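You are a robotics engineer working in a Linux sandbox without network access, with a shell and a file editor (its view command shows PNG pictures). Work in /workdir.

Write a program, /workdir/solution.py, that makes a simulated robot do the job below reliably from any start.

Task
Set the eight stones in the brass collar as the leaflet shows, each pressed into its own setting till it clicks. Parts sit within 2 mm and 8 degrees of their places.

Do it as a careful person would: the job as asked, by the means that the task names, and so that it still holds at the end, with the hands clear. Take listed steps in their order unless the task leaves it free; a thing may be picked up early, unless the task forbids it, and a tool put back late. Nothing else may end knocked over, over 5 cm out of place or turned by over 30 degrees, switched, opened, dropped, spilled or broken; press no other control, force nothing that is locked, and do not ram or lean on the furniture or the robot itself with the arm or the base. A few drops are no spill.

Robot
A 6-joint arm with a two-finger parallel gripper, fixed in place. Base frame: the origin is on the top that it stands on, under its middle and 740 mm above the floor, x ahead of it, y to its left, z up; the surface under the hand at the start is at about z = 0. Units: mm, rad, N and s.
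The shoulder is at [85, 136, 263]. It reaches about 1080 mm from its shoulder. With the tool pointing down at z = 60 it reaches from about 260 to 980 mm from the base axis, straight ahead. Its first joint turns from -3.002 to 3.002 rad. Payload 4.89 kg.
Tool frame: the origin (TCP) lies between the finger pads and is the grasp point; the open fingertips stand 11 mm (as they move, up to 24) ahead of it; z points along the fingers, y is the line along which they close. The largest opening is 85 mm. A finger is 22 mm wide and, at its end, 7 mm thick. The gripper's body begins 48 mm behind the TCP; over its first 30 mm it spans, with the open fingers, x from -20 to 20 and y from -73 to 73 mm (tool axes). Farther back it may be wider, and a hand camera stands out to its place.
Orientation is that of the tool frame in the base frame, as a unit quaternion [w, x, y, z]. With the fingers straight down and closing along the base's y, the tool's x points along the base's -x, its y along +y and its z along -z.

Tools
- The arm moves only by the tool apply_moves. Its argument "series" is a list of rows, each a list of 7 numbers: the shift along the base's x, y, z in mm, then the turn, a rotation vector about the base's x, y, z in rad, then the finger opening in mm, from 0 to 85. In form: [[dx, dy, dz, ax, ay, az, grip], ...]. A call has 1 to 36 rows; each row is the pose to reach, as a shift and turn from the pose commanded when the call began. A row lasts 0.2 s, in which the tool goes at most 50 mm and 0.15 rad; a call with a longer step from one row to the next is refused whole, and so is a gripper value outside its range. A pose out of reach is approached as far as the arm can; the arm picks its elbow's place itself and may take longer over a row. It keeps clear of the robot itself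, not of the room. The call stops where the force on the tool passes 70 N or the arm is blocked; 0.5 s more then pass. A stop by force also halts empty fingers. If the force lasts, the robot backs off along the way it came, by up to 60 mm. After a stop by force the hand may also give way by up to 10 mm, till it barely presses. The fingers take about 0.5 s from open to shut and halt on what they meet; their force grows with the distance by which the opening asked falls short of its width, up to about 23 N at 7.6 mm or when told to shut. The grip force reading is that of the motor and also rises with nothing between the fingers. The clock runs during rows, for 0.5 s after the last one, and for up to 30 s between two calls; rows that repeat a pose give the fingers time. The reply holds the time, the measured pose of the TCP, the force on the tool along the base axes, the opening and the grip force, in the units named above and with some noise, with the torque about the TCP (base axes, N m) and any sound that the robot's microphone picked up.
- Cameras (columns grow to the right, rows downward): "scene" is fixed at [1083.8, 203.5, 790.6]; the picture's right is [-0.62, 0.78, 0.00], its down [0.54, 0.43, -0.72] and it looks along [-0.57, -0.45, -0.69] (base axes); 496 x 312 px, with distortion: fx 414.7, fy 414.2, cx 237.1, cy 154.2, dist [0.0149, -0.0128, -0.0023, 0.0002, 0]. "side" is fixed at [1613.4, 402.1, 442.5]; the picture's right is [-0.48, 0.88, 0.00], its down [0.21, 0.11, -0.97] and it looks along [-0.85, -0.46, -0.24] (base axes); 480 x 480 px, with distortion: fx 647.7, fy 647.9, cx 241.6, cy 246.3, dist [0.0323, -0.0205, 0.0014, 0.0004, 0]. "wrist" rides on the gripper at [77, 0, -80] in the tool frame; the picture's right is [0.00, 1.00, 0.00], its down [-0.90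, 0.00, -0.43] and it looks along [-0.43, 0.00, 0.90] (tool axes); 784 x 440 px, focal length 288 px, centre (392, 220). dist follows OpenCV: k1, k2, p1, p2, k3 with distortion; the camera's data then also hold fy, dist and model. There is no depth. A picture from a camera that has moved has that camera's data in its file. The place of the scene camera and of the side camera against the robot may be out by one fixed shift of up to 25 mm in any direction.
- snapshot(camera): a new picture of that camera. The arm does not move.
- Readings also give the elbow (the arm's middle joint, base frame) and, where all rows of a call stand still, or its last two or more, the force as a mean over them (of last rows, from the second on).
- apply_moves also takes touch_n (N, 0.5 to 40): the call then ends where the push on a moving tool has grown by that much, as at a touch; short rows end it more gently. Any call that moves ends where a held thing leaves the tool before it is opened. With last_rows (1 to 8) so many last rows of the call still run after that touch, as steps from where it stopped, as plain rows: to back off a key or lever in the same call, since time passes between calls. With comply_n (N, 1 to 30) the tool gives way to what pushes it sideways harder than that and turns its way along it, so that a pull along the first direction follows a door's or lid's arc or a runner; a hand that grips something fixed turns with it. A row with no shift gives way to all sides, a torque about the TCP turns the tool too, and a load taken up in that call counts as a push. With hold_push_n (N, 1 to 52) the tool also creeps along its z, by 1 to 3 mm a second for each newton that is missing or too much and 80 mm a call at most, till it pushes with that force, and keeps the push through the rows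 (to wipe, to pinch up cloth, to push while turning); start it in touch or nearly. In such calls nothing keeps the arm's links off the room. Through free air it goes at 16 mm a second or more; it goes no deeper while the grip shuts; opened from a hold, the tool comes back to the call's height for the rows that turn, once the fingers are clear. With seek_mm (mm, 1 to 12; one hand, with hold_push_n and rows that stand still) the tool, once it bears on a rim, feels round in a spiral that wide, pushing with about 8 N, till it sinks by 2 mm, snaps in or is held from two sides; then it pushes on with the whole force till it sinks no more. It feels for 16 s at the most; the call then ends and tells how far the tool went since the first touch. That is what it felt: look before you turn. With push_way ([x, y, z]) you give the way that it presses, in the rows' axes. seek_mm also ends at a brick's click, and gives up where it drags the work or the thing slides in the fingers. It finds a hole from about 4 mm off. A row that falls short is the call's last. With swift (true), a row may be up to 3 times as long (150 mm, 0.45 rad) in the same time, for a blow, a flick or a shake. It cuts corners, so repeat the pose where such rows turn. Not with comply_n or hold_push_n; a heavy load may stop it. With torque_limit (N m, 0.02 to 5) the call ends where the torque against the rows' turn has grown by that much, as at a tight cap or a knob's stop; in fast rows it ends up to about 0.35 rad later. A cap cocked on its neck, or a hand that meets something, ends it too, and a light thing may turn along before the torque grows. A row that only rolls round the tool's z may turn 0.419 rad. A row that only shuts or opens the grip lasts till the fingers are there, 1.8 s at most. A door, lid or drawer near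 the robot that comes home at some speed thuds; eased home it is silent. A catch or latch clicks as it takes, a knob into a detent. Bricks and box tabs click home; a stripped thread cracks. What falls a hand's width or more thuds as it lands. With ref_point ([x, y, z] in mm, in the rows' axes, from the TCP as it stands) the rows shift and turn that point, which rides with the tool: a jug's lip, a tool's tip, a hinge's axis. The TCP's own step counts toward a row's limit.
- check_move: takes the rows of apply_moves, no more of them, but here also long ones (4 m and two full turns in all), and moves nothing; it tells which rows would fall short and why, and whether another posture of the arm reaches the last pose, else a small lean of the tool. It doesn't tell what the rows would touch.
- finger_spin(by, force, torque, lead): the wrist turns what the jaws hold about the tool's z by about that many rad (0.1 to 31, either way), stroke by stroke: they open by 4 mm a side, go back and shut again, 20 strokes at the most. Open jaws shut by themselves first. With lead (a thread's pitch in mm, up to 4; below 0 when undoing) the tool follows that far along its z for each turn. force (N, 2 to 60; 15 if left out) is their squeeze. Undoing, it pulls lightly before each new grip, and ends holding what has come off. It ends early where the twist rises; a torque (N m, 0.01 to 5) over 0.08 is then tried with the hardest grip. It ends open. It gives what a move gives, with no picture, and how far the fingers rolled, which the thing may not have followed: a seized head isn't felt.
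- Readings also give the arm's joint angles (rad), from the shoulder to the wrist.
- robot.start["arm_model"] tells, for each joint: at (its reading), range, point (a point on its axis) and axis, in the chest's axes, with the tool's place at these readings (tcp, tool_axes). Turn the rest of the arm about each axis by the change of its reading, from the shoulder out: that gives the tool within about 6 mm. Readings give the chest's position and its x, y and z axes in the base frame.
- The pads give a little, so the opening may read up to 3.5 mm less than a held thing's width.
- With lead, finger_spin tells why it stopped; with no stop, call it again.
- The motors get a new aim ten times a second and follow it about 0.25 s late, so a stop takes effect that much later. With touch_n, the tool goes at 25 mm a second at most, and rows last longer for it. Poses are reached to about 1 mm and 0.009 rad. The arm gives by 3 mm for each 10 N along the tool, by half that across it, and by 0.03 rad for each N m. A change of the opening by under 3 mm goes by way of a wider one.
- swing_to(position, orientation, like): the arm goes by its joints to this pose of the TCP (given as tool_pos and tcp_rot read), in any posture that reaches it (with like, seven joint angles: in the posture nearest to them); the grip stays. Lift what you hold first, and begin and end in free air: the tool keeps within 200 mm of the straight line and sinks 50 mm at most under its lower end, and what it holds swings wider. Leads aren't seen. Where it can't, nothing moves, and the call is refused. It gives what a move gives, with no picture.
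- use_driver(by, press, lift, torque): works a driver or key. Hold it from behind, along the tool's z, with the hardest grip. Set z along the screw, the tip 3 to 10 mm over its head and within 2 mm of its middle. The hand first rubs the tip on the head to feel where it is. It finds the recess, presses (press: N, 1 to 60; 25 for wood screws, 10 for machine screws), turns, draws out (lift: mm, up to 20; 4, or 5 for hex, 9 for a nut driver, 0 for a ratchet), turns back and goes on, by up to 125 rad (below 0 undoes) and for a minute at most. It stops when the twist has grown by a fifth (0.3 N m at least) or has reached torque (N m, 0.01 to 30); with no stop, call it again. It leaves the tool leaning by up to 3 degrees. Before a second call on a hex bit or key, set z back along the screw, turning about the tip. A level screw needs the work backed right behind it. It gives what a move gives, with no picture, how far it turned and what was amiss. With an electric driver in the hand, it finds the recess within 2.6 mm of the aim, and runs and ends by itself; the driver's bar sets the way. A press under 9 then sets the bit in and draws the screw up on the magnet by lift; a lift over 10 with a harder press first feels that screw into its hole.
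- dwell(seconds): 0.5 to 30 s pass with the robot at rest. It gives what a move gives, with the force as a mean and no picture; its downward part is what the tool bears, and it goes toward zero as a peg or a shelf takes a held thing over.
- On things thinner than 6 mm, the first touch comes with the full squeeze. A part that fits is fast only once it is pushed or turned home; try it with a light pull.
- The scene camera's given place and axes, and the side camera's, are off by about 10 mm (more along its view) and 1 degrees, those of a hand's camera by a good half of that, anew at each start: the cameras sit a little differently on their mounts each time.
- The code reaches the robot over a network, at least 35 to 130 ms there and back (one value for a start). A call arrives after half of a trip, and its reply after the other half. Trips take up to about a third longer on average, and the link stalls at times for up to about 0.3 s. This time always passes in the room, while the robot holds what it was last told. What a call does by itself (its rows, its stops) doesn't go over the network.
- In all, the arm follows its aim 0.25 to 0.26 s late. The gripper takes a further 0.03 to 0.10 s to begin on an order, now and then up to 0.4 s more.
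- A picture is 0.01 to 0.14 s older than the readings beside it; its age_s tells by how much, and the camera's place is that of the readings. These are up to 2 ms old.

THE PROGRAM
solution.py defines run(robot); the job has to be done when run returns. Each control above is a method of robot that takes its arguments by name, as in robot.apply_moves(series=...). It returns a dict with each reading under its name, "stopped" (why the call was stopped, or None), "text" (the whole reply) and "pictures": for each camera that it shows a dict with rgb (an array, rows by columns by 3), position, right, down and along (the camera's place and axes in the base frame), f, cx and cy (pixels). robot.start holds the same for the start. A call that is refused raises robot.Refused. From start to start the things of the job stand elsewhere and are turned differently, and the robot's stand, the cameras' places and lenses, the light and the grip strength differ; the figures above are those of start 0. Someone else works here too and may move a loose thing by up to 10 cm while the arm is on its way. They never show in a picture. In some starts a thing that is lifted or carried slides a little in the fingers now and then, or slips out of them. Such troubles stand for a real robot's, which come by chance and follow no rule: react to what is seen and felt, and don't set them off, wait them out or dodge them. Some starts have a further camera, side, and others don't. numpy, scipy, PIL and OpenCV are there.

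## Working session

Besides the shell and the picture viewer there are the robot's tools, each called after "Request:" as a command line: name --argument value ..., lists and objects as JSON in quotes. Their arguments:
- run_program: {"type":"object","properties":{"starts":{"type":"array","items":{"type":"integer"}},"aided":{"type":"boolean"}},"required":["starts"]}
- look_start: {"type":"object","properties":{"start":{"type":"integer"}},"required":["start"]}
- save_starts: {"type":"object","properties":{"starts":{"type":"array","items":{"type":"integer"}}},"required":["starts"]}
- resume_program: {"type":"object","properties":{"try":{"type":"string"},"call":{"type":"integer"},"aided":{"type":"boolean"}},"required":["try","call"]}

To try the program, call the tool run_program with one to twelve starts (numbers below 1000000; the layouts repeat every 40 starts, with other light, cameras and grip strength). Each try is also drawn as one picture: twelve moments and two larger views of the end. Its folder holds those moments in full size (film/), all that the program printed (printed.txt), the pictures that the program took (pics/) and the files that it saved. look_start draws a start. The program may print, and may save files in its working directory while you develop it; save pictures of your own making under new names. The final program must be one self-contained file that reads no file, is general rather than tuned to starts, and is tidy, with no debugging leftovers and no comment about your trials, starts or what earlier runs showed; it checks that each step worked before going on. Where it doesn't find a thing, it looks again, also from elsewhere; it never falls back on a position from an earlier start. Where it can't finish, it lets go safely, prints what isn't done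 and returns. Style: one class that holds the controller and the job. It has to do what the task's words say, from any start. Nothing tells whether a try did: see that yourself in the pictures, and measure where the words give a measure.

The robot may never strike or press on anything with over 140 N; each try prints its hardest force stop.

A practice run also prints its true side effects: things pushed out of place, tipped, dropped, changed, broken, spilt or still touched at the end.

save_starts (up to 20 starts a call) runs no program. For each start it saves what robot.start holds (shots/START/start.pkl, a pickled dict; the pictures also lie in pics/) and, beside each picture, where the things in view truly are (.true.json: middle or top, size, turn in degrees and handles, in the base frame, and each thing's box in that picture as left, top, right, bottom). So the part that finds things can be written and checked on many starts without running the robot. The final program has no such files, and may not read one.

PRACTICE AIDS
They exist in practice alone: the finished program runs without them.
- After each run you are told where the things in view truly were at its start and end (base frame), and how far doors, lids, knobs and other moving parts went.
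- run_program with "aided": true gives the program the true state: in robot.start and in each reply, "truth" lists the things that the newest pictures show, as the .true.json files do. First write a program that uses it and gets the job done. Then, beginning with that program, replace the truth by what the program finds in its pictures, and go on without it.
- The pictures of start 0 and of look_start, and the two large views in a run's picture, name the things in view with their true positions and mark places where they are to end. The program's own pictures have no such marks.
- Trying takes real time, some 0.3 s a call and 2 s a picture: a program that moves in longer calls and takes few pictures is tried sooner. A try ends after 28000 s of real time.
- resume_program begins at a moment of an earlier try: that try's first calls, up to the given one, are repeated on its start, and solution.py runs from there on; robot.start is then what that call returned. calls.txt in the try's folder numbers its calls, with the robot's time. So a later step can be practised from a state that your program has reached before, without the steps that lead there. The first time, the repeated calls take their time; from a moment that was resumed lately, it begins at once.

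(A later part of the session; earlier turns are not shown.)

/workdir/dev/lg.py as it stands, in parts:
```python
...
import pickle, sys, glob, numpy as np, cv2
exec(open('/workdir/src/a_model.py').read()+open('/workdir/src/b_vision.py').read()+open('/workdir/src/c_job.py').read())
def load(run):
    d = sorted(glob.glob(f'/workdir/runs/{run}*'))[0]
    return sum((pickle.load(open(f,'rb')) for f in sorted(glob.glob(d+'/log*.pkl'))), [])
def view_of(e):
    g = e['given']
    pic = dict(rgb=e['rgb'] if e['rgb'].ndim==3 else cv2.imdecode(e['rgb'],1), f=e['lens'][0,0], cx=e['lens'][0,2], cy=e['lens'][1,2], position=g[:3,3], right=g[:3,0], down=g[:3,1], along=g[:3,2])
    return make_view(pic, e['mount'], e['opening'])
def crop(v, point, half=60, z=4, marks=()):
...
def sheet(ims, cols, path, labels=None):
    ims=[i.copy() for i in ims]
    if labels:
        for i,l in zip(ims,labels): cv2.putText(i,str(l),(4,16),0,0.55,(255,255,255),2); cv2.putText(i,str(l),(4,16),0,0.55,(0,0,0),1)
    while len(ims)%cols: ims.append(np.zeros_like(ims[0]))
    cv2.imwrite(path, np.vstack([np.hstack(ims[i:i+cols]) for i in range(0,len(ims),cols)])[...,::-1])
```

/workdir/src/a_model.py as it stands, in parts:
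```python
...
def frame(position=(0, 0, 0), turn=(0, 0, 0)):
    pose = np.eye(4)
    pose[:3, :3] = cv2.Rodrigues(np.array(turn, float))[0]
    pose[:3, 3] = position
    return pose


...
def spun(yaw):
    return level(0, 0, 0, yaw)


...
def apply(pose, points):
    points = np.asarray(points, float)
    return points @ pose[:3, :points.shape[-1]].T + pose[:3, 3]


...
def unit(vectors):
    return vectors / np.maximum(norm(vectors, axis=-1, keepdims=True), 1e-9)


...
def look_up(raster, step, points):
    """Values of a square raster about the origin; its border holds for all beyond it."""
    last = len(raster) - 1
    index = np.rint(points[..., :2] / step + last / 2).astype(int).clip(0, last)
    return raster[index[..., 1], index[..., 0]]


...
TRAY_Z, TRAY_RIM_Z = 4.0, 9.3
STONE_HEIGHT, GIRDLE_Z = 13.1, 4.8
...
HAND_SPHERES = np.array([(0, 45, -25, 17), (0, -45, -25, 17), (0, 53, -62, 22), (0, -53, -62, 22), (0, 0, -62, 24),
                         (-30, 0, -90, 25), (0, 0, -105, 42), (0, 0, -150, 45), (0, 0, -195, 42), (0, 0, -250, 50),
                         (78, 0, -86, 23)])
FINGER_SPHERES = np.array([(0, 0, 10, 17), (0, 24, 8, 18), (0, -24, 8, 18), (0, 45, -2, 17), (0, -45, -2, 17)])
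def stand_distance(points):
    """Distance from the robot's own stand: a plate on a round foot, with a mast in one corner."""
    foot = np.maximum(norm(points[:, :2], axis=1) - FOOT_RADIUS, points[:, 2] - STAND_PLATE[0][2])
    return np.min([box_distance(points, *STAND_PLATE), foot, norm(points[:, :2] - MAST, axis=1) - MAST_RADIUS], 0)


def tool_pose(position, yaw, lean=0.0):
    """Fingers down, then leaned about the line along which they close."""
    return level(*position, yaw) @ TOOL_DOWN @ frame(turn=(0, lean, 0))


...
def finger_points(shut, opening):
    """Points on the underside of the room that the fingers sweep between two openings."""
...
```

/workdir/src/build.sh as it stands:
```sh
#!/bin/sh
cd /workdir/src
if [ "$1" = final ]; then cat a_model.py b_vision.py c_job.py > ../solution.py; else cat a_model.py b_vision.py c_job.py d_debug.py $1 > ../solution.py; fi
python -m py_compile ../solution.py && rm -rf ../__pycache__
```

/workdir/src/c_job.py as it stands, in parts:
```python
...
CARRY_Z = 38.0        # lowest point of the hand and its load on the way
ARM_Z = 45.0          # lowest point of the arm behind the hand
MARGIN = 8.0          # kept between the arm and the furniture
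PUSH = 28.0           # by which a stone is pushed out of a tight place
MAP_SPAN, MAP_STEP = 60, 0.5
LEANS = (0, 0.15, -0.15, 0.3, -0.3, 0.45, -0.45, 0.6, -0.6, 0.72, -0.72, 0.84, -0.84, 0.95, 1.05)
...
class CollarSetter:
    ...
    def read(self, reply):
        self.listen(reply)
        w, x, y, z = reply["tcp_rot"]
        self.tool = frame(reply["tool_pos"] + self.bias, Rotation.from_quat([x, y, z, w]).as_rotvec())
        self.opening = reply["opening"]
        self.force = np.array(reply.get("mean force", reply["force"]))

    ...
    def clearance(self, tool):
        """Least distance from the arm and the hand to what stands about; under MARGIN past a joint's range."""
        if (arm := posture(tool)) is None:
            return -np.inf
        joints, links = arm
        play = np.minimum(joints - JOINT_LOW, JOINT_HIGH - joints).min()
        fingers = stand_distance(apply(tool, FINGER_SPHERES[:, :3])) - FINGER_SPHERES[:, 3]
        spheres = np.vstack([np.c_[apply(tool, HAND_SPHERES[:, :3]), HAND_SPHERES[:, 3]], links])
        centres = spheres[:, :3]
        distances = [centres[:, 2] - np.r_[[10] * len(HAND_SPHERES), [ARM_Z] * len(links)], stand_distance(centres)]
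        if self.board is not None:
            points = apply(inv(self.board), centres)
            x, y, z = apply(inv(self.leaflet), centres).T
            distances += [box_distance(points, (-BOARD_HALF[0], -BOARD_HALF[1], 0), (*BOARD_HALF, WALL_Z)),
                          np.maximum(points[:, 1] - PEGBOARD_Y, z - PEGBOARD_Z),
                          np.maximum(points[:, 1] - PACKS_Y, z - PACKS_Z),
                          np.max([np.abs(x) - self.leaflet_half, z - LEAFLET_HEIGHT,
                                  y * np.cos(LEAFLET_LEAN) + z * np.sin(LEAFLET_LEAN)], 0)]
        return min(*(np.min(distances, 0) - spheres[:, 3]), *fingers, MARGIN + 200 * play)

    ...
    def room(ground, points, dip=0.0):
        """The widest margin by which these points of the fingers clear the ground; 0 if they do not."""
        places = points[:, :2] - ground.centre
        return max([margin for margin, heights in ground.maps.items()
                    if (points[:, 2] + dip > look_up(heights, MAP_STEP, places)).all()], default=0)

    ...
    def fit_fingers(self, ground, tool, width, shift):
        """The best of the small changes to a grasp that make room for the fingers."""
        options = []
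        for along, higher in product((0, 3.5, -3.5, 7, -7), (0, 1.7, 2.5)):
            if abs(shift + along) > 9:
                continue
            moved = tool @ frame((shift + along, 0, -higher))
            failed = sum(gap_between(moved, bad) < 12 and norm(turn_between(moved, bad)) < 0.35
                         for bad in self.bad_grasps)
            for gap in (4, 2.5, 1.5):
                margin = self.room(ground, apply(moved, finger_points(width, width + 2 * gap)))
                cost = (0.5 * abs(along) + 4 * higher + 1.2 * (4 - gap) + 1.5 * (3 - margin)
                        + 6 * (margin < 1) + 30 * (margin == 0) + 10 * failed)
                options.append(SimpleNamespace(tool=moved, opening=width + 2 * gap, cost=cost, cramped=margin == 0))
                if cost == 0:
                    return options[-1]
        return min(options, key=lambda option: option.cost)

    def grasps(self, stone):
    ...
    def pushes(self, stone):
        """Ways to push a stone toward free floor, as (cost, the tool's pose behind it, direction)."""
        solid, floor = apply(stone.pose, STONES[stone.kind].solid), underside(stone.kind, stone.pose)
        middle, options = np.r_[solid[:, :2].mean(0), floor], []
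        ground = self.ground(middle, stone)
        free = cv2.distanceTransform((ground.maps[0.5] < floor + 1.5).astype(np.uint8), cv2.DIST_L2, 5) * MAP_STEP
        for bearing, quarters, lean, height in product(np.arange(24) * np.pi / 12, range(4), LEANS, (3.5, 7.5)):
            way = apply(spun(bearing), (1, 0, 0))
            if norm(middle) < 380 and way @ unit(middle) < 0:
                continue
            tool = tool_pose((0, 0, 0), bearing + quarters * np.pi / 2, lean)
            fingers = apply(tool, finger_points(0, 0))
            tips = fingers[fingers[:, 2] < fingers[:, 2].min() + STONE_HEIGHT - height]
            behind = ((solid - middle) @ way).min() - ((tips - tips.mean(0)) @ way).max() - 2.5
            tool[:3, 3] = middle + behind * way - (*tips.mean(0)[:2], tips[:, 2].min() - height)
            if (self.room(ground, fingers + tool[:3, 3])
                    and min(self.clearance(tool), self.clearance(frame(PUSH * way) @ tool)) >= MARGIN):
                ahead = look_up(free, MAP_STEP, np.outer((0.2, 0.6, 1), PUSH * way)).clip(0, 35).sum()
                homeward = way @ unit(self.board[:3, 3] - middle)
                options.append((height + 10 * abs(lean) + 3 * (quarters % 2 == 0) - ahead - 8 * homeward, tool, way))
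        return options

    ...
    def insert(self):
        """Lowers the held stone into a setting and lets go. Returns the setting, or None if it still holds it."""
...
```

View /workdir/dev/o.png

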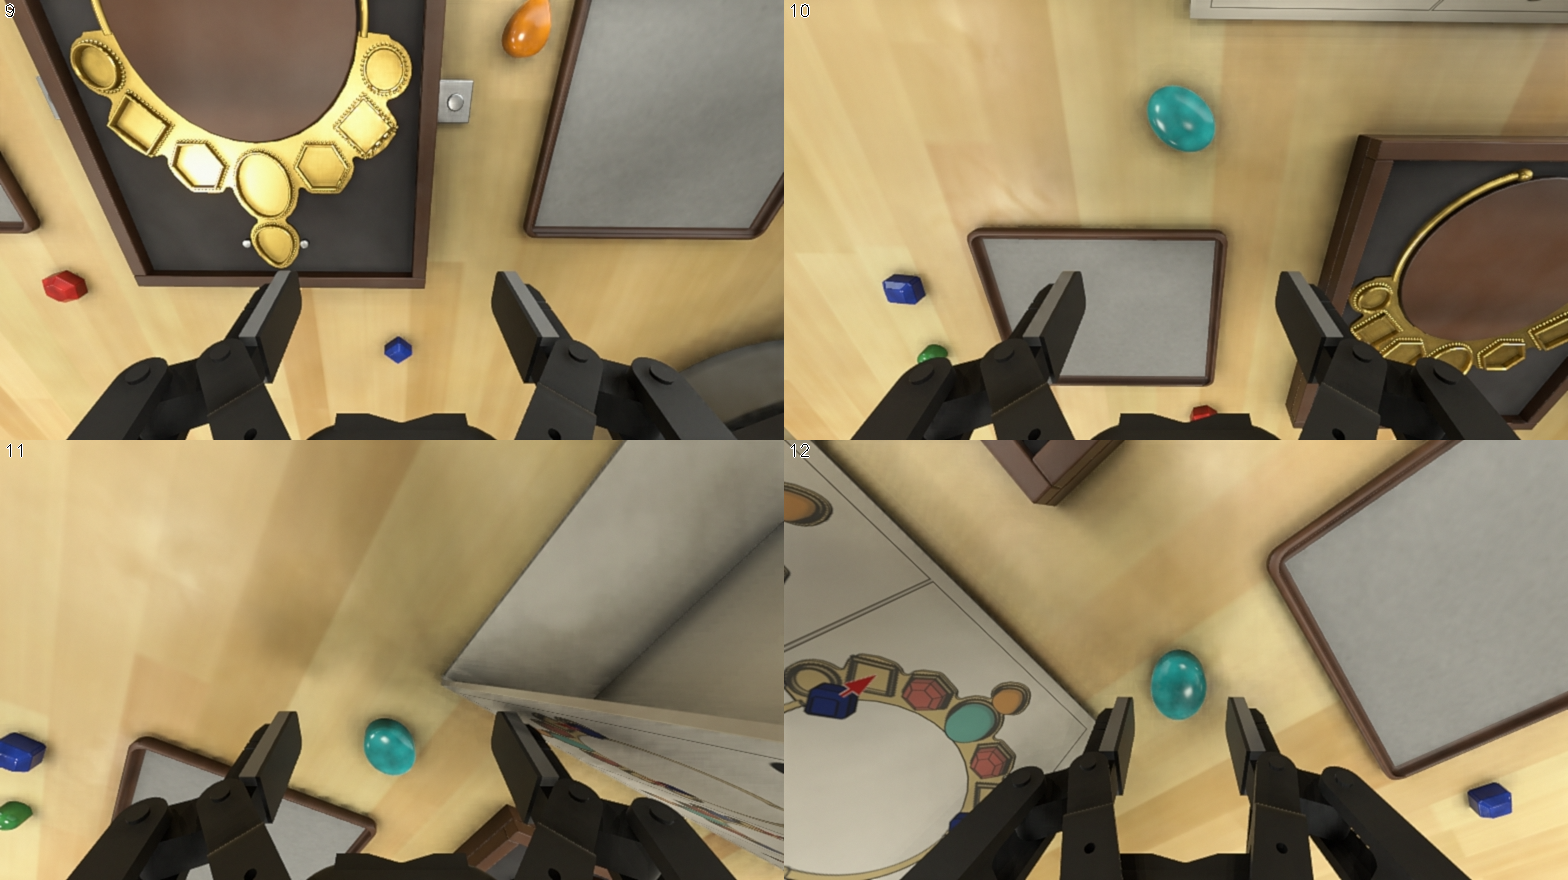

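```bash
cd /workdir && python - <<'E'
import sys; sys.path.insert(0,'dev')
from lg import *
np.set_printoptions(suppress=True, precision=1, linewidth=200)
L=load('032_start327')
idx=[i for i,e in enumerate(L) if 280<e['t']<400]
for i in idx:
    e=L[i]
    print(i,e['t'],e['caller'],[ (t['centre'],t['yaw']) for t in e['truth'] if 'tray' in t['name']])
sel=[i for i in idx if 'ground' in L[i]]
print(sel)
ims=[];lab=[]
for i in idx:
    e=L[i]
    if e['caller'].startswith('look_at/inspect') or e['caller'].startswith('approach'):
        ims.append(crop(view_of(e),(272,-157,10),90,2)); lab.append(f"{i} {e['t']}")
        if 'ground' in e:
            g=e['ground'][1].astype(np.float32); im=cv2.resize((g.clip(0,25)*10).astype(np.uint8)[::-1],(360,360)); ims.append(np.dstack([im]*3)); lab.append('map')
sheet(ims[:20],5,'dev/o.png',lab)
E
```

```text
37 283.3 look_at/inspect [([263.0, -73.0, 5.0], 137.0)]
38 285.2 look_at/look_aslant [([263.0, -73.0, 5.0], 137.0), ([580.0, -499.0, 5.0], 133.0)]
39 292.6 approach/set_stone [([263.0, -73.0, 5.0], 137.0)]
40 300.9 look_at/inspect [([263.0, -73.0, 5.0], 137.0), ([580.0, -499.0, 5.0], 133.0)]
41 303.6 look_at/look_aslant [([263.0, -73.0, 5.0], 137.0)]
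42 308.7 look_at/look_aslant [([263.0, -73.0, 5.0], 137.0)]
43 316.0 approach/set_stone [([263.0, -73.0, 5.0], 137.0)]
44 326.5 look_at/inspect [([262.0, -72.0, 5.0], 137.0), ([580.0, -499.0, 5.0], 133.0)]
45 328.6 look_at/look_aslant [([262.0, -72.0, 5.0], 137.0)]
46 332.6 look_at/look_aslant [([262.0, -72.0, 5.0], 137.0)]
47 337.3 approach/set_stone [([262.0, -72.0, 5.0], 137.0)]
48 345.6 approach/set_stone [([262.0, -72.0, 5.0], 137.0)]
49 363.1 look_at/inspect [([271.0, -57.0, 5.0], 143.0)]
50 366.6 look_at/look_aslant [([271.0, -57.0, 5.0], 143.0)]
51 370.2 look_at/look_aslant [([271.0, -57.0, 5.0], 143.0)]
52 374.9 approach/set_stone [([271.0, -57.0, 5.0], 143.0)]
53 389.1 look_at/inspect [([271.0, -57.0, 5.0], 143.0)]
54 391.0 look_at/look_aslant [([271.0, -57.0, 5.0], 143.0), ([580.0, -499.0, 5.0], 133.0)]
55 396.3 approach/set_stone [([271.0, -57.0, 5.0], 143.0)]
[38, 39, 42, 43, 46, 47, 48, 51, 52, 54, 55]
```

View /workdir/dev/o.png

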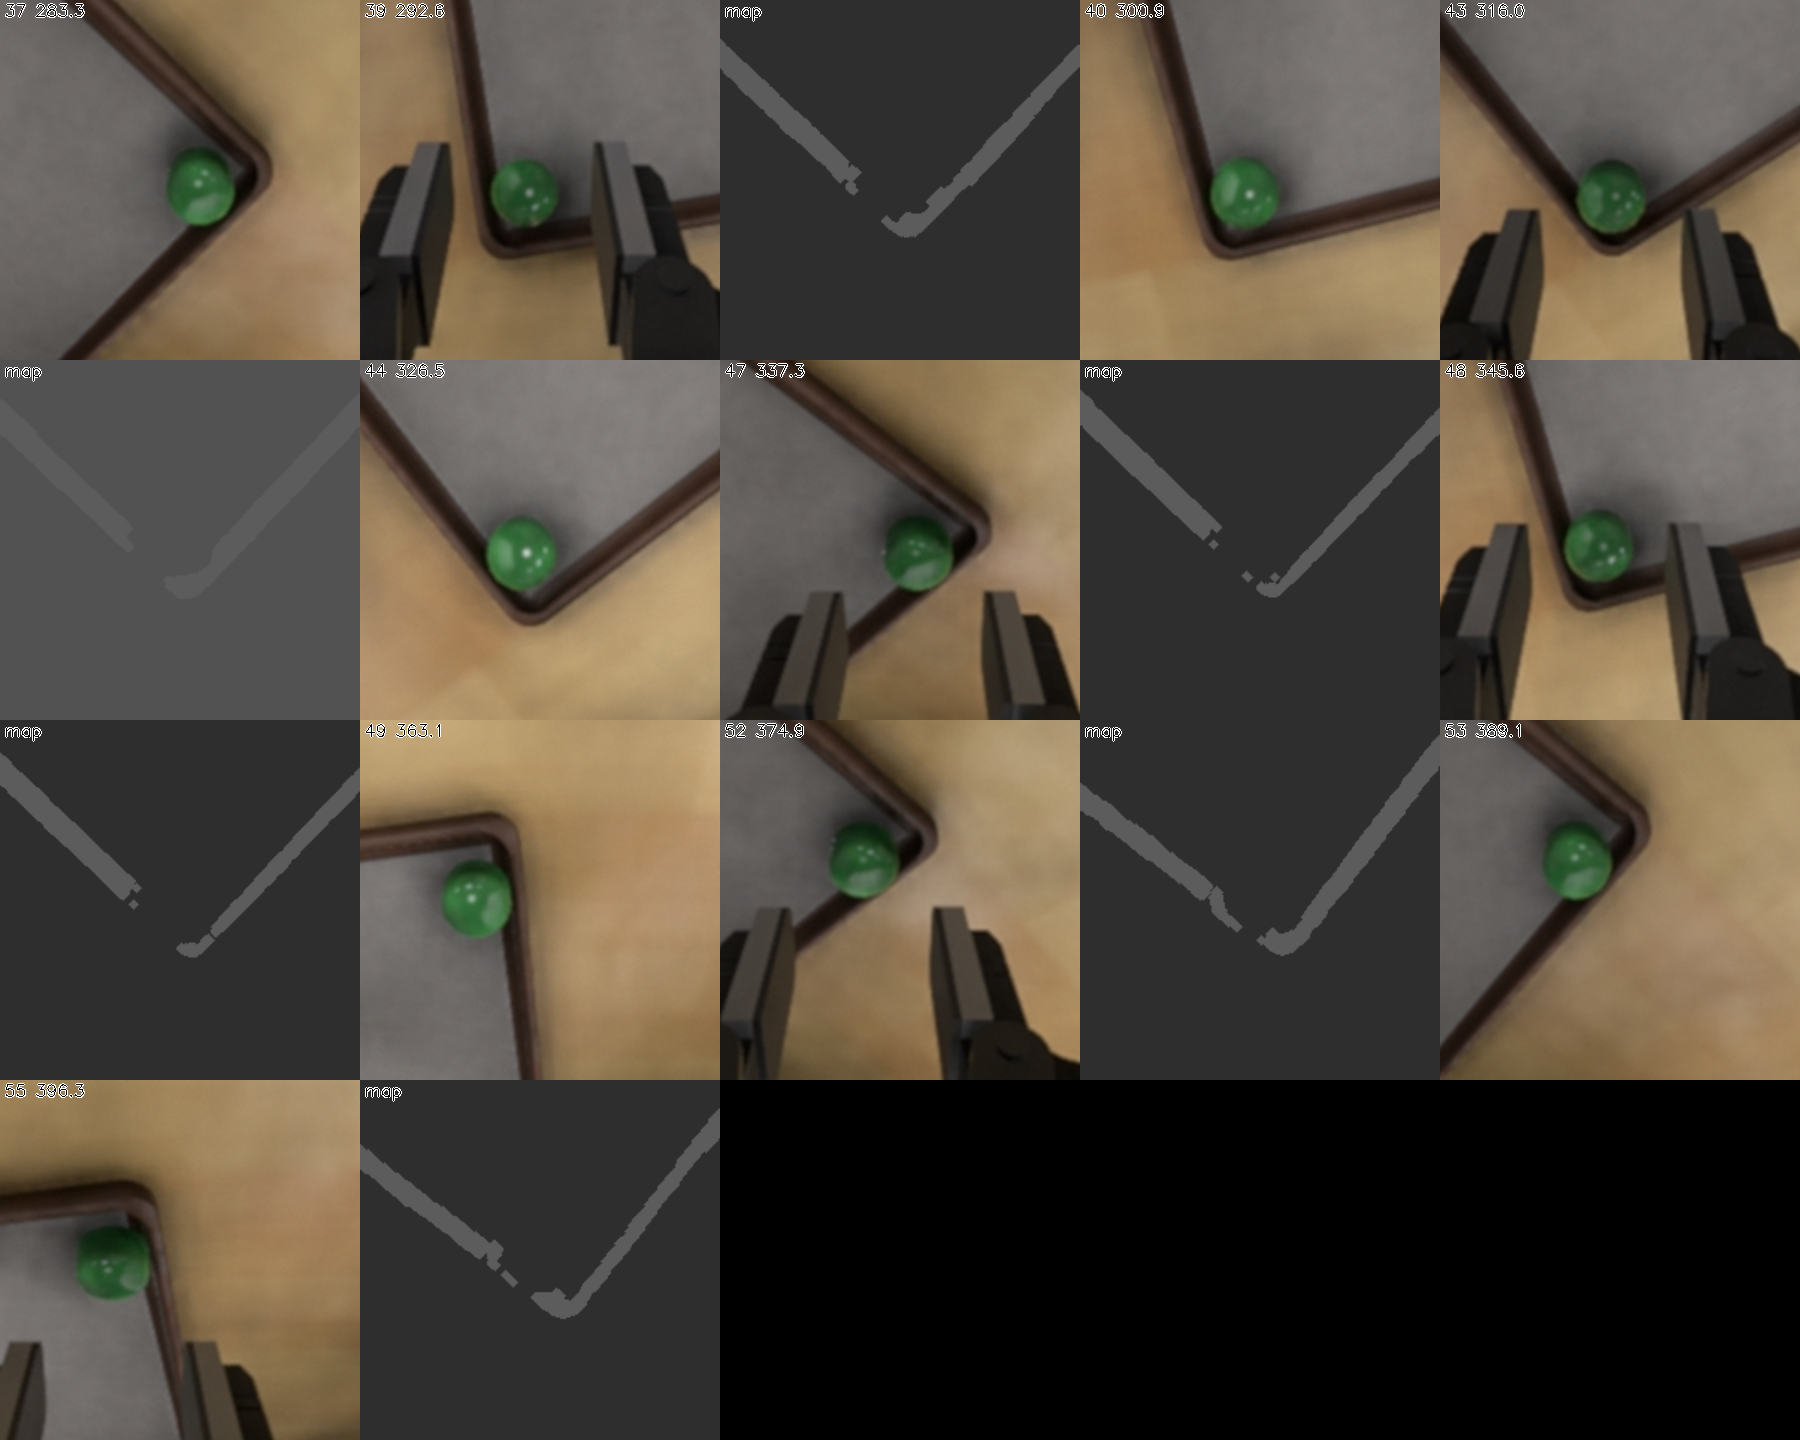

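```bash
cd /workdir && cp src/c_job.py dev/c_job_v5.py && cp src/a_model.py dev/a_model_v5.py && python - <<'E'
import re
p='src/c_job.py'; s=open(p).read()
old=s[s.index("        fingers = stand_distance(apply(tool, FINGER_SPHERES[:, :3]))"):s.index("        if self.board is not None:\n            points = apply(inv(self.board), centres)")]
new='''        hand = np.vstack([FINGER_SPHERES, HAND_SPHERES])
        centres = np.vstack([apply(tool, hand[:, :3]), links[:, :3]])
        distances = [stand_distance(centres)]
        # Below the carrying height, the height maps look after the fingers.
        centres[:len(FINGER_SPHERES), 2] = centres[:len(FINGER_SPHERES), 2].clip(CARRY_Z + 15)
        distances.append(centres[:, 2] - np.r_[[10] * len(hand), [ARM_Z] * len(links)])
'''
s=s.replace(old,new)
s=s.replace("return min(*(np.min(distances, 0) - spheres[:, 3]), *fingers, MARGIN + 200 * play)","return min(*(np.min(distances, 0) - np.r_[hand[:, 3], links[:, 3]]), MARGIN + 200 * play)")
old=s[s.index("        for bearing, quarters, lean, height in product(np.arange(24)"):s.index("        return options\n\n    # ------------------------------------------------------------------------------ handling")]
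new='''        heights = (7.5,) if abs(floor - TRAY_Z) < 2 else (3.5, 7.5)     # on a tray, the stone may hide the rim
        for bearing, quarters, lean, height in product(np.arange(24) * np.pi / 12, range(4), LEANS, heights):
            way = apply(spun(bearing), (1, 0, 0))
            if norm(middle) < 380 and way @ unit(middle) < 0:
                continue
            tool = tool_pose((0, 0, 0), bearing + quarters * np.pi / 2, lean)
            fingers = apply(tool, finger_points(0, 0))
            tips = fingers[fingers[:, 2] < fingers[:, 2].min() + STONE_HEIGHT - height]
            behind = ((solid - middle) @ way).min() - ((tips - tips.mean(0)) @ way).max() - 2.5
            tool[:3, 3] = middle + behind * way - (*tips.mean(0)[:2], tips[:, 2].min() - height)
            if (self.room(ground, fingers + tool[:3, 3])
                    and min(self.clearance(tool), self.clearance(frame(PUSH * way) @ tool)) >= MARGIN):
                ahead = look_up(free, MAP_STEP, np.outer((0.2, 0.6, 1), PUSH * way)).clip(0, 35).sum()
                homeward = way @ unit(self.board[:3, 3] - middle)
                hindered = not all(self.room(ground, fingers + tool[:3, 3] + gone * way) for gone in (5, 10, 15))
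                cost = height + 10 * abs(lean) + 3 * (quarters % 2 == 0) + 40 * hindered - ahead - 8 * homeward
                options.append((cost, tool, way))
'''
s=s.replace(old,new)
open(p,'w').write(s)
E
sed -n '/def clearance/,/def lowest/p' src/c_job.py; ls dev/w*.py; head -50 dev/w9.py
```

```text
    def clearance(self, tool):
        """Least distance from the arm and the hand to what stands about; under MARGIN past a joint's range."""
        if (arm := posture(tool)) is None:
            return -np.inf
        joints, links = arm
        play = np.minimum(joints - JOINT_LOW, JOINT_HIGH - joints).min()
        hand = np.vstack([FINGER_SPHERES, HAND_SPHERES])
        centres = np.vstack([apply(tool, hand[:, :3]), links[:, :3]])
        distances = [stand_distance(centres)]
        # Below the carrying height, the height maps look after the fingers.
        centres[:len(FINGER_SPHERES), 2] = centres[:len(FINGER_SPHERES), 2].clip(CARRY_Z + 15)
        distances.append(centres[:, 2] - np.r_[[10] * len(hand), [ARM_Z] * len(links)])
        if self.board is not None:
            points = apply(inv(self.board), centres)
            x, y, z = apply(inv(self.leaflet), centres).T
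            distances += [box_distance(points, (-BOARD_HALF[0], -BOARD_HALF[1], 0), (*BOARD_HALF, WALL_Z)),
                          np.maximum(points[:, 1] - PEGBOARD_Y, z - PEGBOARD_Z),
                          np.maximum(points[:, 1] - PACKS_Y, z - PACKS_Z),
                          np.max([np.abs(x) - self.leaflet_half, z - LEAFLET_HEIGHT,
                                  y * np.cos(LEAFLET_LEAN) + z * np.sin(LEAFLET_LEAN)], 0)]
        return min(*(np.min(distances, 0) - np.r_[hand[:, 3], links[:, 3]]), MARGIN + 200 * play)

    def lowest(self, tool):
dev/w1.py
dev/w2.py
dev/w3.py
dev/w4.py
dev/w5.py
dev/w6.py
dev/w7.py
dev/w8.py
dev/w9.py
exec(open('/workdir/dev/lg.py').read())
seen={}
for d in sorted(glob.glob('runs/02[1-9]_*')+glob.glob('runs/03*')):
    k=int(d.split('start')[1])%40
    if k in seen or not glob.glob(d+'/log00.pkl'): continue
    L=pickle.load(open(d+'/log00.pkl','rb'))
    if not L or L[-1].get('board') is None: continue
    s=pickle.load(open(f'shots/{k}/start.pkl','rb'))
    c=CollarSetter(SimpleNamespace(start=s)); c.assume_board(L[-1]['board']); seen[k]=round(c.clearance(c.aim))
print(sorted(seen.items()))
```

```bash
cd /workdir && sh src/build.sh && awk 'length>120' src/a_model.py src/b_vision.py src/c_job.py | head; python dev/w9.py
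```

```text
[(1, 135), (2, 167), (3, 120), (4, 90), (5, 18), (6, 120), (7, 130), (8, 141), (9, 71), (10, -14), (11, 185), (12, 1), (13, 137), (14, 61), (15, 139), (16, -21), (17, 95), (18, 72), (19, 58), (20, 35), (21, 162), (22, 142), (23, 103), (24, 194), (25, 73), (26, 106), (27, 135), (28, 154), (29, 5), (30, 132), (31, 122), (32, -30), (33, 97), (34, 125), (35, 91), (36, 161), (37, -2), (38, 91), (39, 69)]
```

Request:
run_program --starts '[24,327,401,403,406,408,409,411,415,416,420,422]' --aided true

```text
start 24: the program ran to its end; ended at 353 s after 372 calls; force stops 0; side effects: none; picture: runs/033_start24/film.png
truly, at the start (base frame, mm): oval turquoise stone middle [771.0, 158.0, 7.0], turned 98.0 degrees; teardrop amber stone middle [453.0, -31.0, 7.0], turned 33.0 degrees; six-sided coral stone middle [447.0, -160.0, 7.0], turned 175.0 degrees; six-sided coral stone middle [563.0, 329.0, 7.0], turned 62.0 degrees; square lapis stone middle [827.0, 381.0, 7.0], turned 83.0 degrees; square lapis stone middle [325.0, 189.0, 7.0], turned 135.0 degrees; round jade stone middle [781.0, 432.0, 7.0], turned -41.0 degrees; round jade stone middle [505.0, -80.0, 7.0], turned -60.0 degrees
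truly, at the end (base frame, mm): oval turquoise stone middle [499.0, 138.0, 23.0], turned -135.0 degrees; teardrop amber stone middle [469.0, 168.0, 23.0], turned -133.0 degrees; six-sided coral stone middle [534.0, 155.0, 23.0], turned -16.0 degrees; six-sided coral stone middle [482.0, 103.0, 23.0], turned 165.0 degrees; square lapis stone middle [570.0, 157.0, 23.0], turned -134.0 degrees; square lapis stone middle [479.0, 67.0, 23.0], turned 45.0 degrees; round jade stone middle [492.0, 38.0, 23.0], turned -135.0 degrees; round jade stone middle [599.0, 145.0, 23.0], turned -52.0 degrees; brass collar middle [532.0, 105.0, 17.0], turned -135.0 degrees; leaflet middle [720.0, -94.0, 133.0], turned -135.0 degrees; stone tray middle [339.0, -71.0, 5.0], turned -135.0 degrees; stone tray middle [707.0, 297.0, 5.0], turned -135.0 degrees
All eight stones are set.
END t 352.8 clicks 8 looks 43

start 327: the program ran to its end; ended at 377 s after 429 calls; force stops 0; side effects: none; picture: runs/033_start327/film.png
truly, at the start (base frame, mm): oval turquoise stone middle [571.0, -315.0, 7.0], turned -45.0 degrees; teardrop amber stone middle [248.0, -232.0, 7.0], turned -128.0 degrees; six-sided coral stone middle [467.0, -125.0, 7.0], turned 82.0 degrees; six-sided coral stone middle [625.0, -524.0, 11.0], turned 105.0 degrees; square lapis stone middle [567.0, -691.0, 7.0], turned 138.0 degrees; square lapis stone middle [335.0, -170.0, 7.0], turned -88.0 degrees; round jade stone middle [494.0, -414.0, 7.0], turned -111.0 degrees; round jade stone middle [271.0, -162.0, 11.0], turned 171.0 degrees; leaflet middle [238.0, -512.0, 133.0], turned 140.0 degrees; brass collar middle [387.0, -320.0, 17.0], turned 135.0 degrees; stone tray middle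 [580.0, -499.0, 5.0], turned 133.0 degrees; stone tray middle [263.0, -73.0, 5.0], turned 137.0 degrees
truly, at the end (base frame, mm): oval turquoise stone middle [420.0, -286.0, 23.0], turned -45.0 degrees; teardrop amber stone middle [450.0, -256.0, 23.0], turned 134.0 degrees; six-sided coral stone middle [437.0, -322.0, 23.0], turned 15.0 degrees; six-sided coral stone middle [385.0, -269.0, 23.0], turned -166.0 degrees; square lapis stone middle [440.0, -357.0, 23.0], turned -134.0 degrees; square lapis stone middle [349.0, -267.0, 23.0], turned -135.0 degrees; round jade stone middle [427.0, -386.0, 23.0], turned -26.0 degrees; round jade stone middle [320.0, -279.0, 23.0], turned 83.0 degrees; brass collar middle [387.0, -319.0, 17.0], turned 135.0 degrees; leaflet middle [238.0, -512.0, 133.0], turned 140.0 degrees; stone tray middle [263.0, -73.0, 5.0], turned 137.0 degrees; stone tray middle [580.0, -499.0, 5.0], turned 133.0 degrees
All eight stones are set.
END t 376.9 clicks 8 looks 50

start 401: the program ran to its end; ended at 484 s after 489 calls; force stops 0; side effects: none; picture: runs/033_start401/film.png
truly, at the start (base frame, mm): oval turquoise stone middle [96.0, -641.0, 7.0], turned 69.0 degrees; teardrop amber stone middle [109.0, -358.0, 7.0], turned 17.0 degrees; six-sided coral stone middle [309.0, -127.0, 7.0], turned 74.0 degrees; six-sided coral stone middle [68.0, -812.0, 7.0], turned 167.0 degrees; square lapis stone middle [325.0, -715.0, 7.0], turned 140.0 degrees; square lapis stone middle [282.0, -261.0, 7.0], turned -4.0 degrees; round jade stone middle [222.0, -788.0, 11.0], turned -38.0 degrees; round jade stone middle [42.0, -320.0, 7.0], turned -95.0 degrees; leaflet middle [-130.0, -541.0, 133.0],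 turned 94.0 degrees; brass collar middle [147.0, -500.0, 17.0], turned 90.0 degrees; stone tray middle [160.0, -760.0, 5.0], turned 90.0 degrees; stone tray middle [160.0, -240.0, 5.0], turned 90.0 degrees
truly, at the end (base frame, mm): oval turquoise stone middle [195.0, -500.0, 23.0], turned 90.0 degrees; teardrop amber stone middle [238.0, -500.0, 23.0], turned 92.0 degrees; six-sided coral stone middle [182.0, -463.0, 23.0], turned 150.0 degrees; six-sided coral stone middle [182.0, -537.0, 23.0], turned 90.0 degrees; square lapis stone middle [159.0, -564.0, 23.0], turned 0.0 degrees; square lapis stone middle [158.0, -436.0, 23.0], turned -90.0 degrees; round jade stone middle [130.0, -576.0, 23.0], turned -142.0 degrees; round jade stone middle [129.0, -425.0, 23.0], turned 149.0 degrees; brass collar middle [148.0, -500.0, 17.0], turned 90.0 degrees; leaflet middle [-130.0, -541.0, 133.0], turned 94.0 degrees; stone tray middle [161.0, -760.0, 5.0], turned 90.0 degrees; stone tray middle [160.0, -240.0, 5.0], turned 90.0 degrees
All eight stones are set.
END t 483.9 clicks 8 looks 53

start 403: the program ran to its end; ended at 406 s after 442 calls; force stops 0; side effects: none; picture: runs/033_start403/film.png
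truly, at the start (base frame, mm): oval turquoise stone middle [742.0, -308.0, 11.0], turned -94.0 degrees; teardrop amber stone middle [351.0, -137.0, 7.0], turned 91.0 degrees; six-sided coral stone middle [275.0, -397.0, 7.0], turned -161.0 degrees; six-sided coral stone middle [756.0, -262.0, 11.0], turned -88.0 degrees; square lapis stone middle [677.0, -73.0, 7.0], turned -158.0 degrees; square lapis stone middle [301.0, -139.0, 7.0], turned -23.0 degrees; round jade stone middle [596.0, -393.0, 7.0], turned -98.0 degrees; round jade stone middle [241.0, -140.0, 7.0], turned -91.0 degrees; stone tray middle [190.0, -290.0, 5.0], turned 180.0 degrees; brass collar middle [450.0, -302.0, 17.0], turned 180.0 degrees; leaflet middle [509.0, -544.0, 133.0], turned -175.0 degrees
truly, at the end (base frame, mm): oval turquoise stone middle [450.0, -255.0, 23.0], turned 180.0 degrees; teardrop amber stone middle [450.0, -212.0, 23.0], turned -180.0 degrees; six-sided coral stone middle [413.0, -267.0, 23.0], turned -120.0 degrees; six-sided coral stone middle [487.0, -267.0, 23.0], turned 179.0 degrees; square lapis stone middle [514.0, -291.0, 23.0], turned 90.0 degrees; square lapis stone middle [386.0, -291.0, 23.0], turned 1.0 degrees; round jade stone middle [375.0, -320.0, 23.0], turned -174.0 degrees; round jade stone middle [525.0, -320.0, 23.0], turned -55.0 degrees; brass collar middle [450.0, -301.0, 17.0], turned -180.0 degrees; leaflet middle [509.0, -544.0, 133.0], turned -175.0 degrees; stone tray middle [710.0, -290.0, 5.0], turned 180.0 degrees; stone tray middle [190.0, -290.0, 5.0], turned 180.0 degrees
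All eight stones are set.
END t 406.1 clicks 8 looks 50

start 406: the program ran to its end; ended at 413 s after 456 calls; force stops 0; side effects: none; picture: runs/033_start406/film.png
truly, at the start (base frame, mm): oval turquoise stone middle [495.0, -421.0, 7.0], turned 63.0 degrees; teardrop amber stone middle [446.0, -177.0, 7.0], turned -10.0 degrees; six-sided coral stone middle [248.0, -260.0, 7.0], turned -96.0 degrees; six-sided coral stone middle [651.0, -289.0, 7.0], turned 129.0 degrees; square lapis stone middle [478.0, -600.0, 7.0], turned 157.0 degrees; square lapis stone middle [495.0, -118.0, 7.0], turned -131.0 degrees; round jade stone middle [509.0, -492.0, 11.0], turned -48.0 degrees; round jade stone middle [125.0, -243.0, 7.0], turned -137.0 degrees; brass collar middle [387.0, -320.0, 17.0], turned 135.0 degrees; stone tray middle [212.0, -127.0, 5.0], turned 135.0 degrees
truly, at the end (base frame, mm): oval turquoise stone middle [421.0, -286.0, 23.0], turned 136.0 degrees; teardrop amber stone middle [451.0, -256.0, 23.0], turned 134.0 degrees; six-sided coral stone middle [386.0, -269.0, 23.0], turned -46.0 degrees; six-sided coral stone middle [438.0, -322.0, 23.0], turned -166.0 degrees; square lapis stone middle [440.0, -357.0, 23.0], turned 44.0 degrees; square lapis stone middle [350.0, -266.0, 23.0], turned 135.0 degrees; round jade stone middle [321.0, -279.0, 23.0], turned -100.0 degrees; round jade stone middle [427.0, -386.0, 23.0], turned -120.0 degrees; brass collar middle [388.0, -319.0, 17.0], turned 135.0 degrees; leaflet middle [197.0, -518.0, 133.0], turned 132.0 degrees; stone tray middle [580.0, -495.0, 5.0], turned 135.0 degrees; stone tray middle [212.0, -127.0, 5.0], turned 135.0 degrees
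All eight stones are set.
END t 412.6 clicks 8 looks 51

start 408: the program ran to its end; ended at 376 s after 392 calls; force stops 0; side effects: none; picture: runs/033_start408/film.png
truly, at the start (base frame, mm): oval turquoise stone middle [542.0, -648.0, 7.0], turned -38.0 degrees; teardrop amber stone middle [210.0, -294.0, 7.0], turned -56.0 degrees; six-sided coral stone middle [332.0, 49.0, 7.0], turned -7.0 degrees; six-sided coral stone middle [509.0, -474.0, 11.0], turned 73.0 degrees; square lapis stone middle [436.0, -511.0, 7.0], turned -89.0 degrees; square lapis stone middle [464.0, -150.0, 7.0], turned -46.0 degrees; round jade stone middle [641.0, -313.0, 7.0], turned -146.0 degrees; round jade stone middle [248.0, -271.0, 7.0], turned 80.0 degrees; brass collar middle [387.0, -320.0, 17.0], turned 135.0 degrees; stone tray middle [212.0, -127.0, 5.0], turned 135.0 degrees
truly, at the end (base frame, mm): oval turquoise stone middle [419.0, -287.0, 23.0], turned -46.0 degrees; teardrop amber stone middle [450.0, -257.0, 23.0], turned 136.0 degrees; six-sided coral stone middle [384.0, -270.0, 23.0], turned 75.0 degrees; six-sided coral stone middle [437.0, -322.0, 23.0], turned -105.0 degrees; square lapis stone middle [439.0, -358.0, 23.0], turned -45.0 degrees; square lapis stone middle [349.0, -267.0, 23.0], turned -135.0 degrees; round jade stone middle [320.0, -280.0, 23.0], turned 124.0 degrees; round jade stone middle [426.0, -386.0, 23.0], turned 168.0 degrees; brass collar middle [386.0, -320.0, 17.0], turned 135.0 degrees; stone tray middle [580.0, -495.0, 5.0], turned 135.0 degrees; stone tray middle [212.0, -127.0, 5.0], turned 135.0 degrees; leaflet middle [177.0, -523.0, 133.0], turned 139.0 degrees
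All eight stones are set.
END t 375.9 clicks 8 looks 47

start 409: the program ran to its end; ended at 445 s after 459 calls; force stops 0; side effects: none; picture: runs/033_start409/film.png
truly, at the start (base frame, mm): oval turquoise stone middle [771.0, -305.0, 11.0], turned -82.0 degrees; teardrop amber stone middle [304.0, -43.0, 7.0], turned -52.0 degrees; six-sided coral stone middle [360.0, -313.0, 7.0], turned -24.0 degrees; six-sided coral stone middle [668.0, -267.0, 7.0], turned 5.0 degrees; square lapis stone middle [516.0, -75.0, 7.0], turned 13.0 degrees; square lapis stone middle [432.0, -52.0, 7.0], turned -152.0 degrees; round jade stone middle [717.0, -136.0, 7.0], turned -59.0 degrees; round jade stone middle [279.0, -102.0, 7.0], turned -67.0 degrees; leaflet middle [508.0, -518.0, 133.0], turned 169.0 degrees; brass collar middle [500.0, -252.0, 17.0], turned 180.0 degrees; stone tray middle [240.0, -240.0, 5.0], turned 180.0 degrees
truly, at the end (base frame, mm): oval turquoise stone middle [500.0, -205.0, 23.0], turned -1.0 degrees; teardrop amber stone middle [500.0, -162.0, 23.0], turned 179.0 degrees; six-sided coral stone middle [463.0, -218.0, 23.0], turned -180.0 degrees; six-sided coral stone middle [538.0, -218.0, 23.0], turned -60.0 degrees; square lapis stone middle [436.0, -242.0, 23.0], turned 180.0 degrees; square lapis stone middle [564.0, -242.0, 23.0], turned 0.0 degrees; round jade stone middle [425.0, -271.0, 23.0], turned -147.0 degrees; round jade stone middle [576.0, -271.0, 23.0], turned 91.0 degrees; brass collar middle [500.0, -252.0, 17.0], turned 180.0 degrees; leaflet middle [508.0, -518.0, 133.0], turned 169.0 degrees; stone tray middle [240.0, -240.0, 5.0], turned 180.0 degrees; stone tray middle [796.0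, -277.0, 5.0], turned 175.0 degrees
All eight stones are set.
END t 444.6 clicks 8 looks 49

start 411: the program ran to its end; ended at 399 s after 392 calls; force stops 0; side effects: none; picture: runs/033_start411/film.png
truly, at the start (base frame, mm): oval turquoise stone middle [816.0, -96.0, 7.0], turned -96.0 degrees; teardrop amber stone middle [263.0, -87.0, 7.0], turned -128.0 degrees; six-sided coral stone middle [247.0, -393.0, 7.0], turned -25.0 degrees; six-sided coral stone middle [551.0, -73.0, 7.0], turned 93.0 degrees; square lapis stone middle [686.0, -404.0, 7.0], turned -162.0 degrees; square lapis stone middle [315.0, -257.0, 7.0], turned 129.0 degrees; round jade stone middle [695.0, -161.0, 7.0], turned 90.0 degrees; round jade stone middle [267.0, -338.0, 7.0], turned -57.0 degrees; stone tray middle [172.0, -316.0, 5.0], turned 155.0 degrees; brass collar middle [450.0, -302.0, 17.0], turned 180.0 degrees; leaflet middle [515.0, -568.0, 133.0], turned 176.0 degrees
truly, at the end (base frame, mm): oval turquoise stone middle [450.0, -255.0, 23.0], turned 180.0 degrees; teardrop amber stone middle [450.0, -212.0, 23.0], turned -178.0 degrees; six-sided coral stone middle [412.0, -267.0, 23.0], turned 0.0 degrees; six-sided coral stone middle [487.0, -267.0, 23.0], turned 0.0 degrees; square lapis stone middle [514.0, -291.0, 23.0], turned -179.0 degrees; square lapis stone middle [386.0, -291.0, 23.0], turned -90.0 degrees; round jade stone middle [374.0, -320.0, 23.0], turned -19.0 degrees; round jade stone middle [525.0, -320.0, 23.0], turned 94.0 degrees; brass collar middle [450.0, -301.0, 17.0], turned -180.0 degrees; leaflet middle [515.0, -568.0, 133.0], turned 176.0 degrees; stone tray middle [710.0, -290.0, 5.0], turned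 -180.0 degrees; stone tray middle [172.0, -316.0, 5.0], turned 155.0 degrees
All eight stones are set.
END t 398.6 clicks 8 looks 46

start 415: the program ran to its end; ended at 361 s after 403 calls; force stops 1, the hardest at 70 N; side effects: none; picture: runs/033_start415/film.png
truly, at the start (base frame, mm): oval turquoise stone middle [478.0, -417.0, 7.0], turned -106.0 degrees; teardrop amber stone middle [447.0, 20.0, 7.0], turned -162.0 degrees; six-sided coral stone middle [241.0, -329.0, 7.0], turned 1.0 degrees; six-sided coral stone middle [467.0, -559.0, 7.0], turned -10.0 degrees; square lapis stone middle [661.0, -356.0, 7.0], turned -123.0 degrees; square lapis stone middle [406.0, -33.0, 7.0], turned -105.0 degrees; round jade stone middle [662.0, -498.0, 11.0], turned 82.0 degrees; round jade stone middle [404.0, -105.0, 7.0], turned 140.0 degrees; leaflet middle [146.0, -439.0, 133.0], turned 132.0 degrees; pack of brass sheet middle [-134.0, -233.0, 25.0], turned 138.0 degrees; stone tray middle [248.0, -92.0, 5.0], turned 135.0 degrees; brass collar middle [423.0, -284.0, 17.0], turned 135.0 degrees
truly, at the end (base frame, mm): oval turquoise stone middle [456.0, -252.0, 23.0], turned -45.0 degrees; teardrop amber stone middle [487.0, -221.0, 23.0], turned 134.0 degrees; six-sided coral stone middle [474.0, -287.0, 23.0], turned 15.0 degrees; six-sided coral stone middle [421.0, -234.0, 23.0], turned -106.0 degrees; square lapis stone middle [476.0, -323.0, 23.0], turned 45.0 degrees; square lapis stone middle [385.0, -232.0, 23.0], turned 135.0 degrees; round jade stone middle [357.0, -244.0, 23.0], turned -67.0 degrees; round jade stone middle [463.0, -351.0, 23.0], turned 152.0 degrees; brass collar middle [423.0, -284.0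, 17.0], turned 135.0 degrees; stone tray middle [248.0, -92.0, 5.0], turned 135.0 degrees; stone tray middle [615.0, -459.0, 5.0], turned 135.0 degrees; leaflet middle [146.0, -439.0, 133.0], turned 132.0 degrees
All eight stones are set.
END t 360.8 clicks 8 looks 47

start 416: the program ran to its end; ended at 368 s after 394 calls; force stops 0; side effects: none; picture: runs/033_start416/film.png
truly, at the start (base frame, mm): oval turquoise stone middle [631.0, -286.0, 7.0], turned 158.0 degrees; teardrop amber stone middle [344.0, -69.0, 11.0], turned -140.0 degrees; six-sided coral stone middle [601.0, -164.0, 7.0], turned 82.0 degrees; six-sided coral stone middle [750.0, -452.0, 11.0], turned 73.0 degrees; square lapis stone middle [557.0, -512.0, 7.0], turned 87.0 degrees; square lapis stone middle [265.0, -238.0, 7.0], turned 3.0 degrees; round jade stone middle [454.0, -464.0, 7.0], turned 73.0 degrees; round jade stone middle [525.0, -74.0, 7.0], turned -85.0 degrees; leaflet middle [249.0, -468.0, 133.0], turned 134.0 degrees
truly, at the end (base frame, mm): oval turquoise stone middle [492.0, -216.0, 23.0], turned 134.0 degrees; teardrop amber stone middle [522.0, -185.0, 23.0], turned 136.0 degrees; six-sided coral stone middle [509.0, -251.0, 23.0], turned 14.0 degrees; six-sided coral stone middle [457.0, -198.0, 23.0], turned 135.0 degrees; square lapis stone middle [421.0, -196.0, 23.0], turned 45.0 degrees; square lapis stone middle [512.0, -287.0, 23.0], turned 135.0 degrees; round jade stone middle [499.0, -315.0, 23.0], turned 68.0 degrees; round jade stone middle [392.0, -208.0, 23.0], turned -169.0 degrees; brass collar middle [459.0, -248.0, 17.0], turned 135.0 degrees; stone tray middle [276.0, -42.0, 5.0], turned 128.0 degrees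; leaflet middle [249.0, -468.0, 133.0], turned 134.0 degrees; stone tray middle [732.0, -393.0, 5.0], turned 102.0 degrees
All eight stones are set.
END t 367.9 clicks 8 looks 46

start 420: the program ran to its end; ended at 399 s after 434 calls; force stops 0; side effects: none; picture: runs/033_start420/film.png
truly, at the start (base frame, mm): oval turquoise stone middle [513.0, -93.0, 7.0], turned 118.0 degrees; teardrop amber stone middle [223.0, -147.0, 7.0], turned -63.0 degrees; six-sided coral stone middle [295.0, -341.0, 7.0], turned -170.0 degrees; six-sided coral stone middle [811.0, -255.0, 7.0], turned -2.0 degrees; square lapis stone middle [837.0, -412.0, 7.0], turned 123.0 degrees; square lapis stone middle [290.0, -443.0, 7.0], turned -80.0 degrees; round jade stone middle [724.0, -348.0, 11.0], turned 47.0 degrees; round jade stone middle [404.0, -142.0, 7.0], turned -86.0 degrees
truly, at the end (base frame, mm): oval turquoise stone middle [450.0, -255.0, 23.0], turned -180.0 degrees; teardrop amber stone middle [450.0, -212.0, 23.0], turned 180.0 degrees; six-sided coral stone middle [487.0, -268.0, 23.0], turned 180.0 degrees; six-sided coral stone middle [412.0, -267.0, 23.0], turned -60.0 degrees; square lapis stone middle [514.0, -291.0, 23.0], turned -90.0 degrees; square lapis stone middle [385.0, -291.0, 23.0], turned 91.0 degrees; round jade stone middle [374.0, -320.0, 23.0], turned -88.0 degrees; round jade stone middle [525.0, -320.0, 23.0], turned -68.0 degrees; brass collar middle [449.0, -301.0, 17.0], turned 180.0 degrees; stone tray middle [675.0, -295.0, 5.0], turned -167.0 degrees; stone tray middle [190.0, -290.0, 5.0], turned 180.0 degrees; leaflet middle [384.0, -608.0, 133.0], turned 176.0 degrees
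All eight stones are set.
END t 399.5 clicks 8 looks 47

start 422: the program ran to its end; ended at 346 s after 387 calls; force stops 0; side effects: none; picture: runs/033_start422/film.png
truly, at the start (base frame, mm): oval turquoise stone middle [141.0, 666.0, 7.0], turned -122.0 degrees; teardrop amber stone middle [260.0, 324.0, 7.0], turned 95.0 degrees; six-sided coral stone middle [72.0, 358.0, 7.0], turned 7.0 degrees; six-sided coral stone middle [358.0, 708.0, 7.0], turned 147.0 degrees; square lapis stone middle [238.0, 654.0, 7.0], turned 88.0 degrees; square lapis stone middle [365.0, 309.0, 7.0], turned -92.0 degrees; round jade stone middle [207.0, 790.0, 11.0], turned -136.0 degrees; round jade stone middle [157.0, 235.0, 7.0], turned -35.0 degrees; brass collar middle [252.0, 500.0, 17.0], turned -90.0 degrees; stone tray middle [214.0, 802.0, 5.0], turned -79.0 degrees; leaflet middle [528.0, 506.0, 133.0], turned -96.0 degrees
truly, at the end (base frame, mm): oval turquoise stone middle [205.0, 500.0, 23.0], turned -89.0 degrees; teardrop amber stone middle [162.0, 499.0, 23.0], turned -89.0 degrees; six-sided coral stone middle [218.0, 462.0, 23.0], turned 91.0 degrees; six-sided coral stone middle [217.0, 537.0, 23.0], turned -31.0 degrees; square lapis stone middle [241.0, 436.0, 23.0], turned 0.0 degrees; square lapis stone middle [241.0, 564.0, 23.0], turned 90.0 degrees; round jade stone middle [271.0, 425.0, 23.0], turned 179.0 degrees; round jade stone middle [270.0, 575.0, 23.0], turned 40.0 degrees; brass collar middle [251.0, 500.0, 17.0], turned -90.0 degrees; leaflet middle [528.0, 506.0, 133.0], turned -96.0 degrees; stone tray middle [214.0, 802.0, 5.0], turned -79.0 degrees; stone tray middle [232.0, 187.0, 5.0], turned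 -114.0 degrees
All eight stones are set.
END t 346.1 clicks 8 looks 46
```

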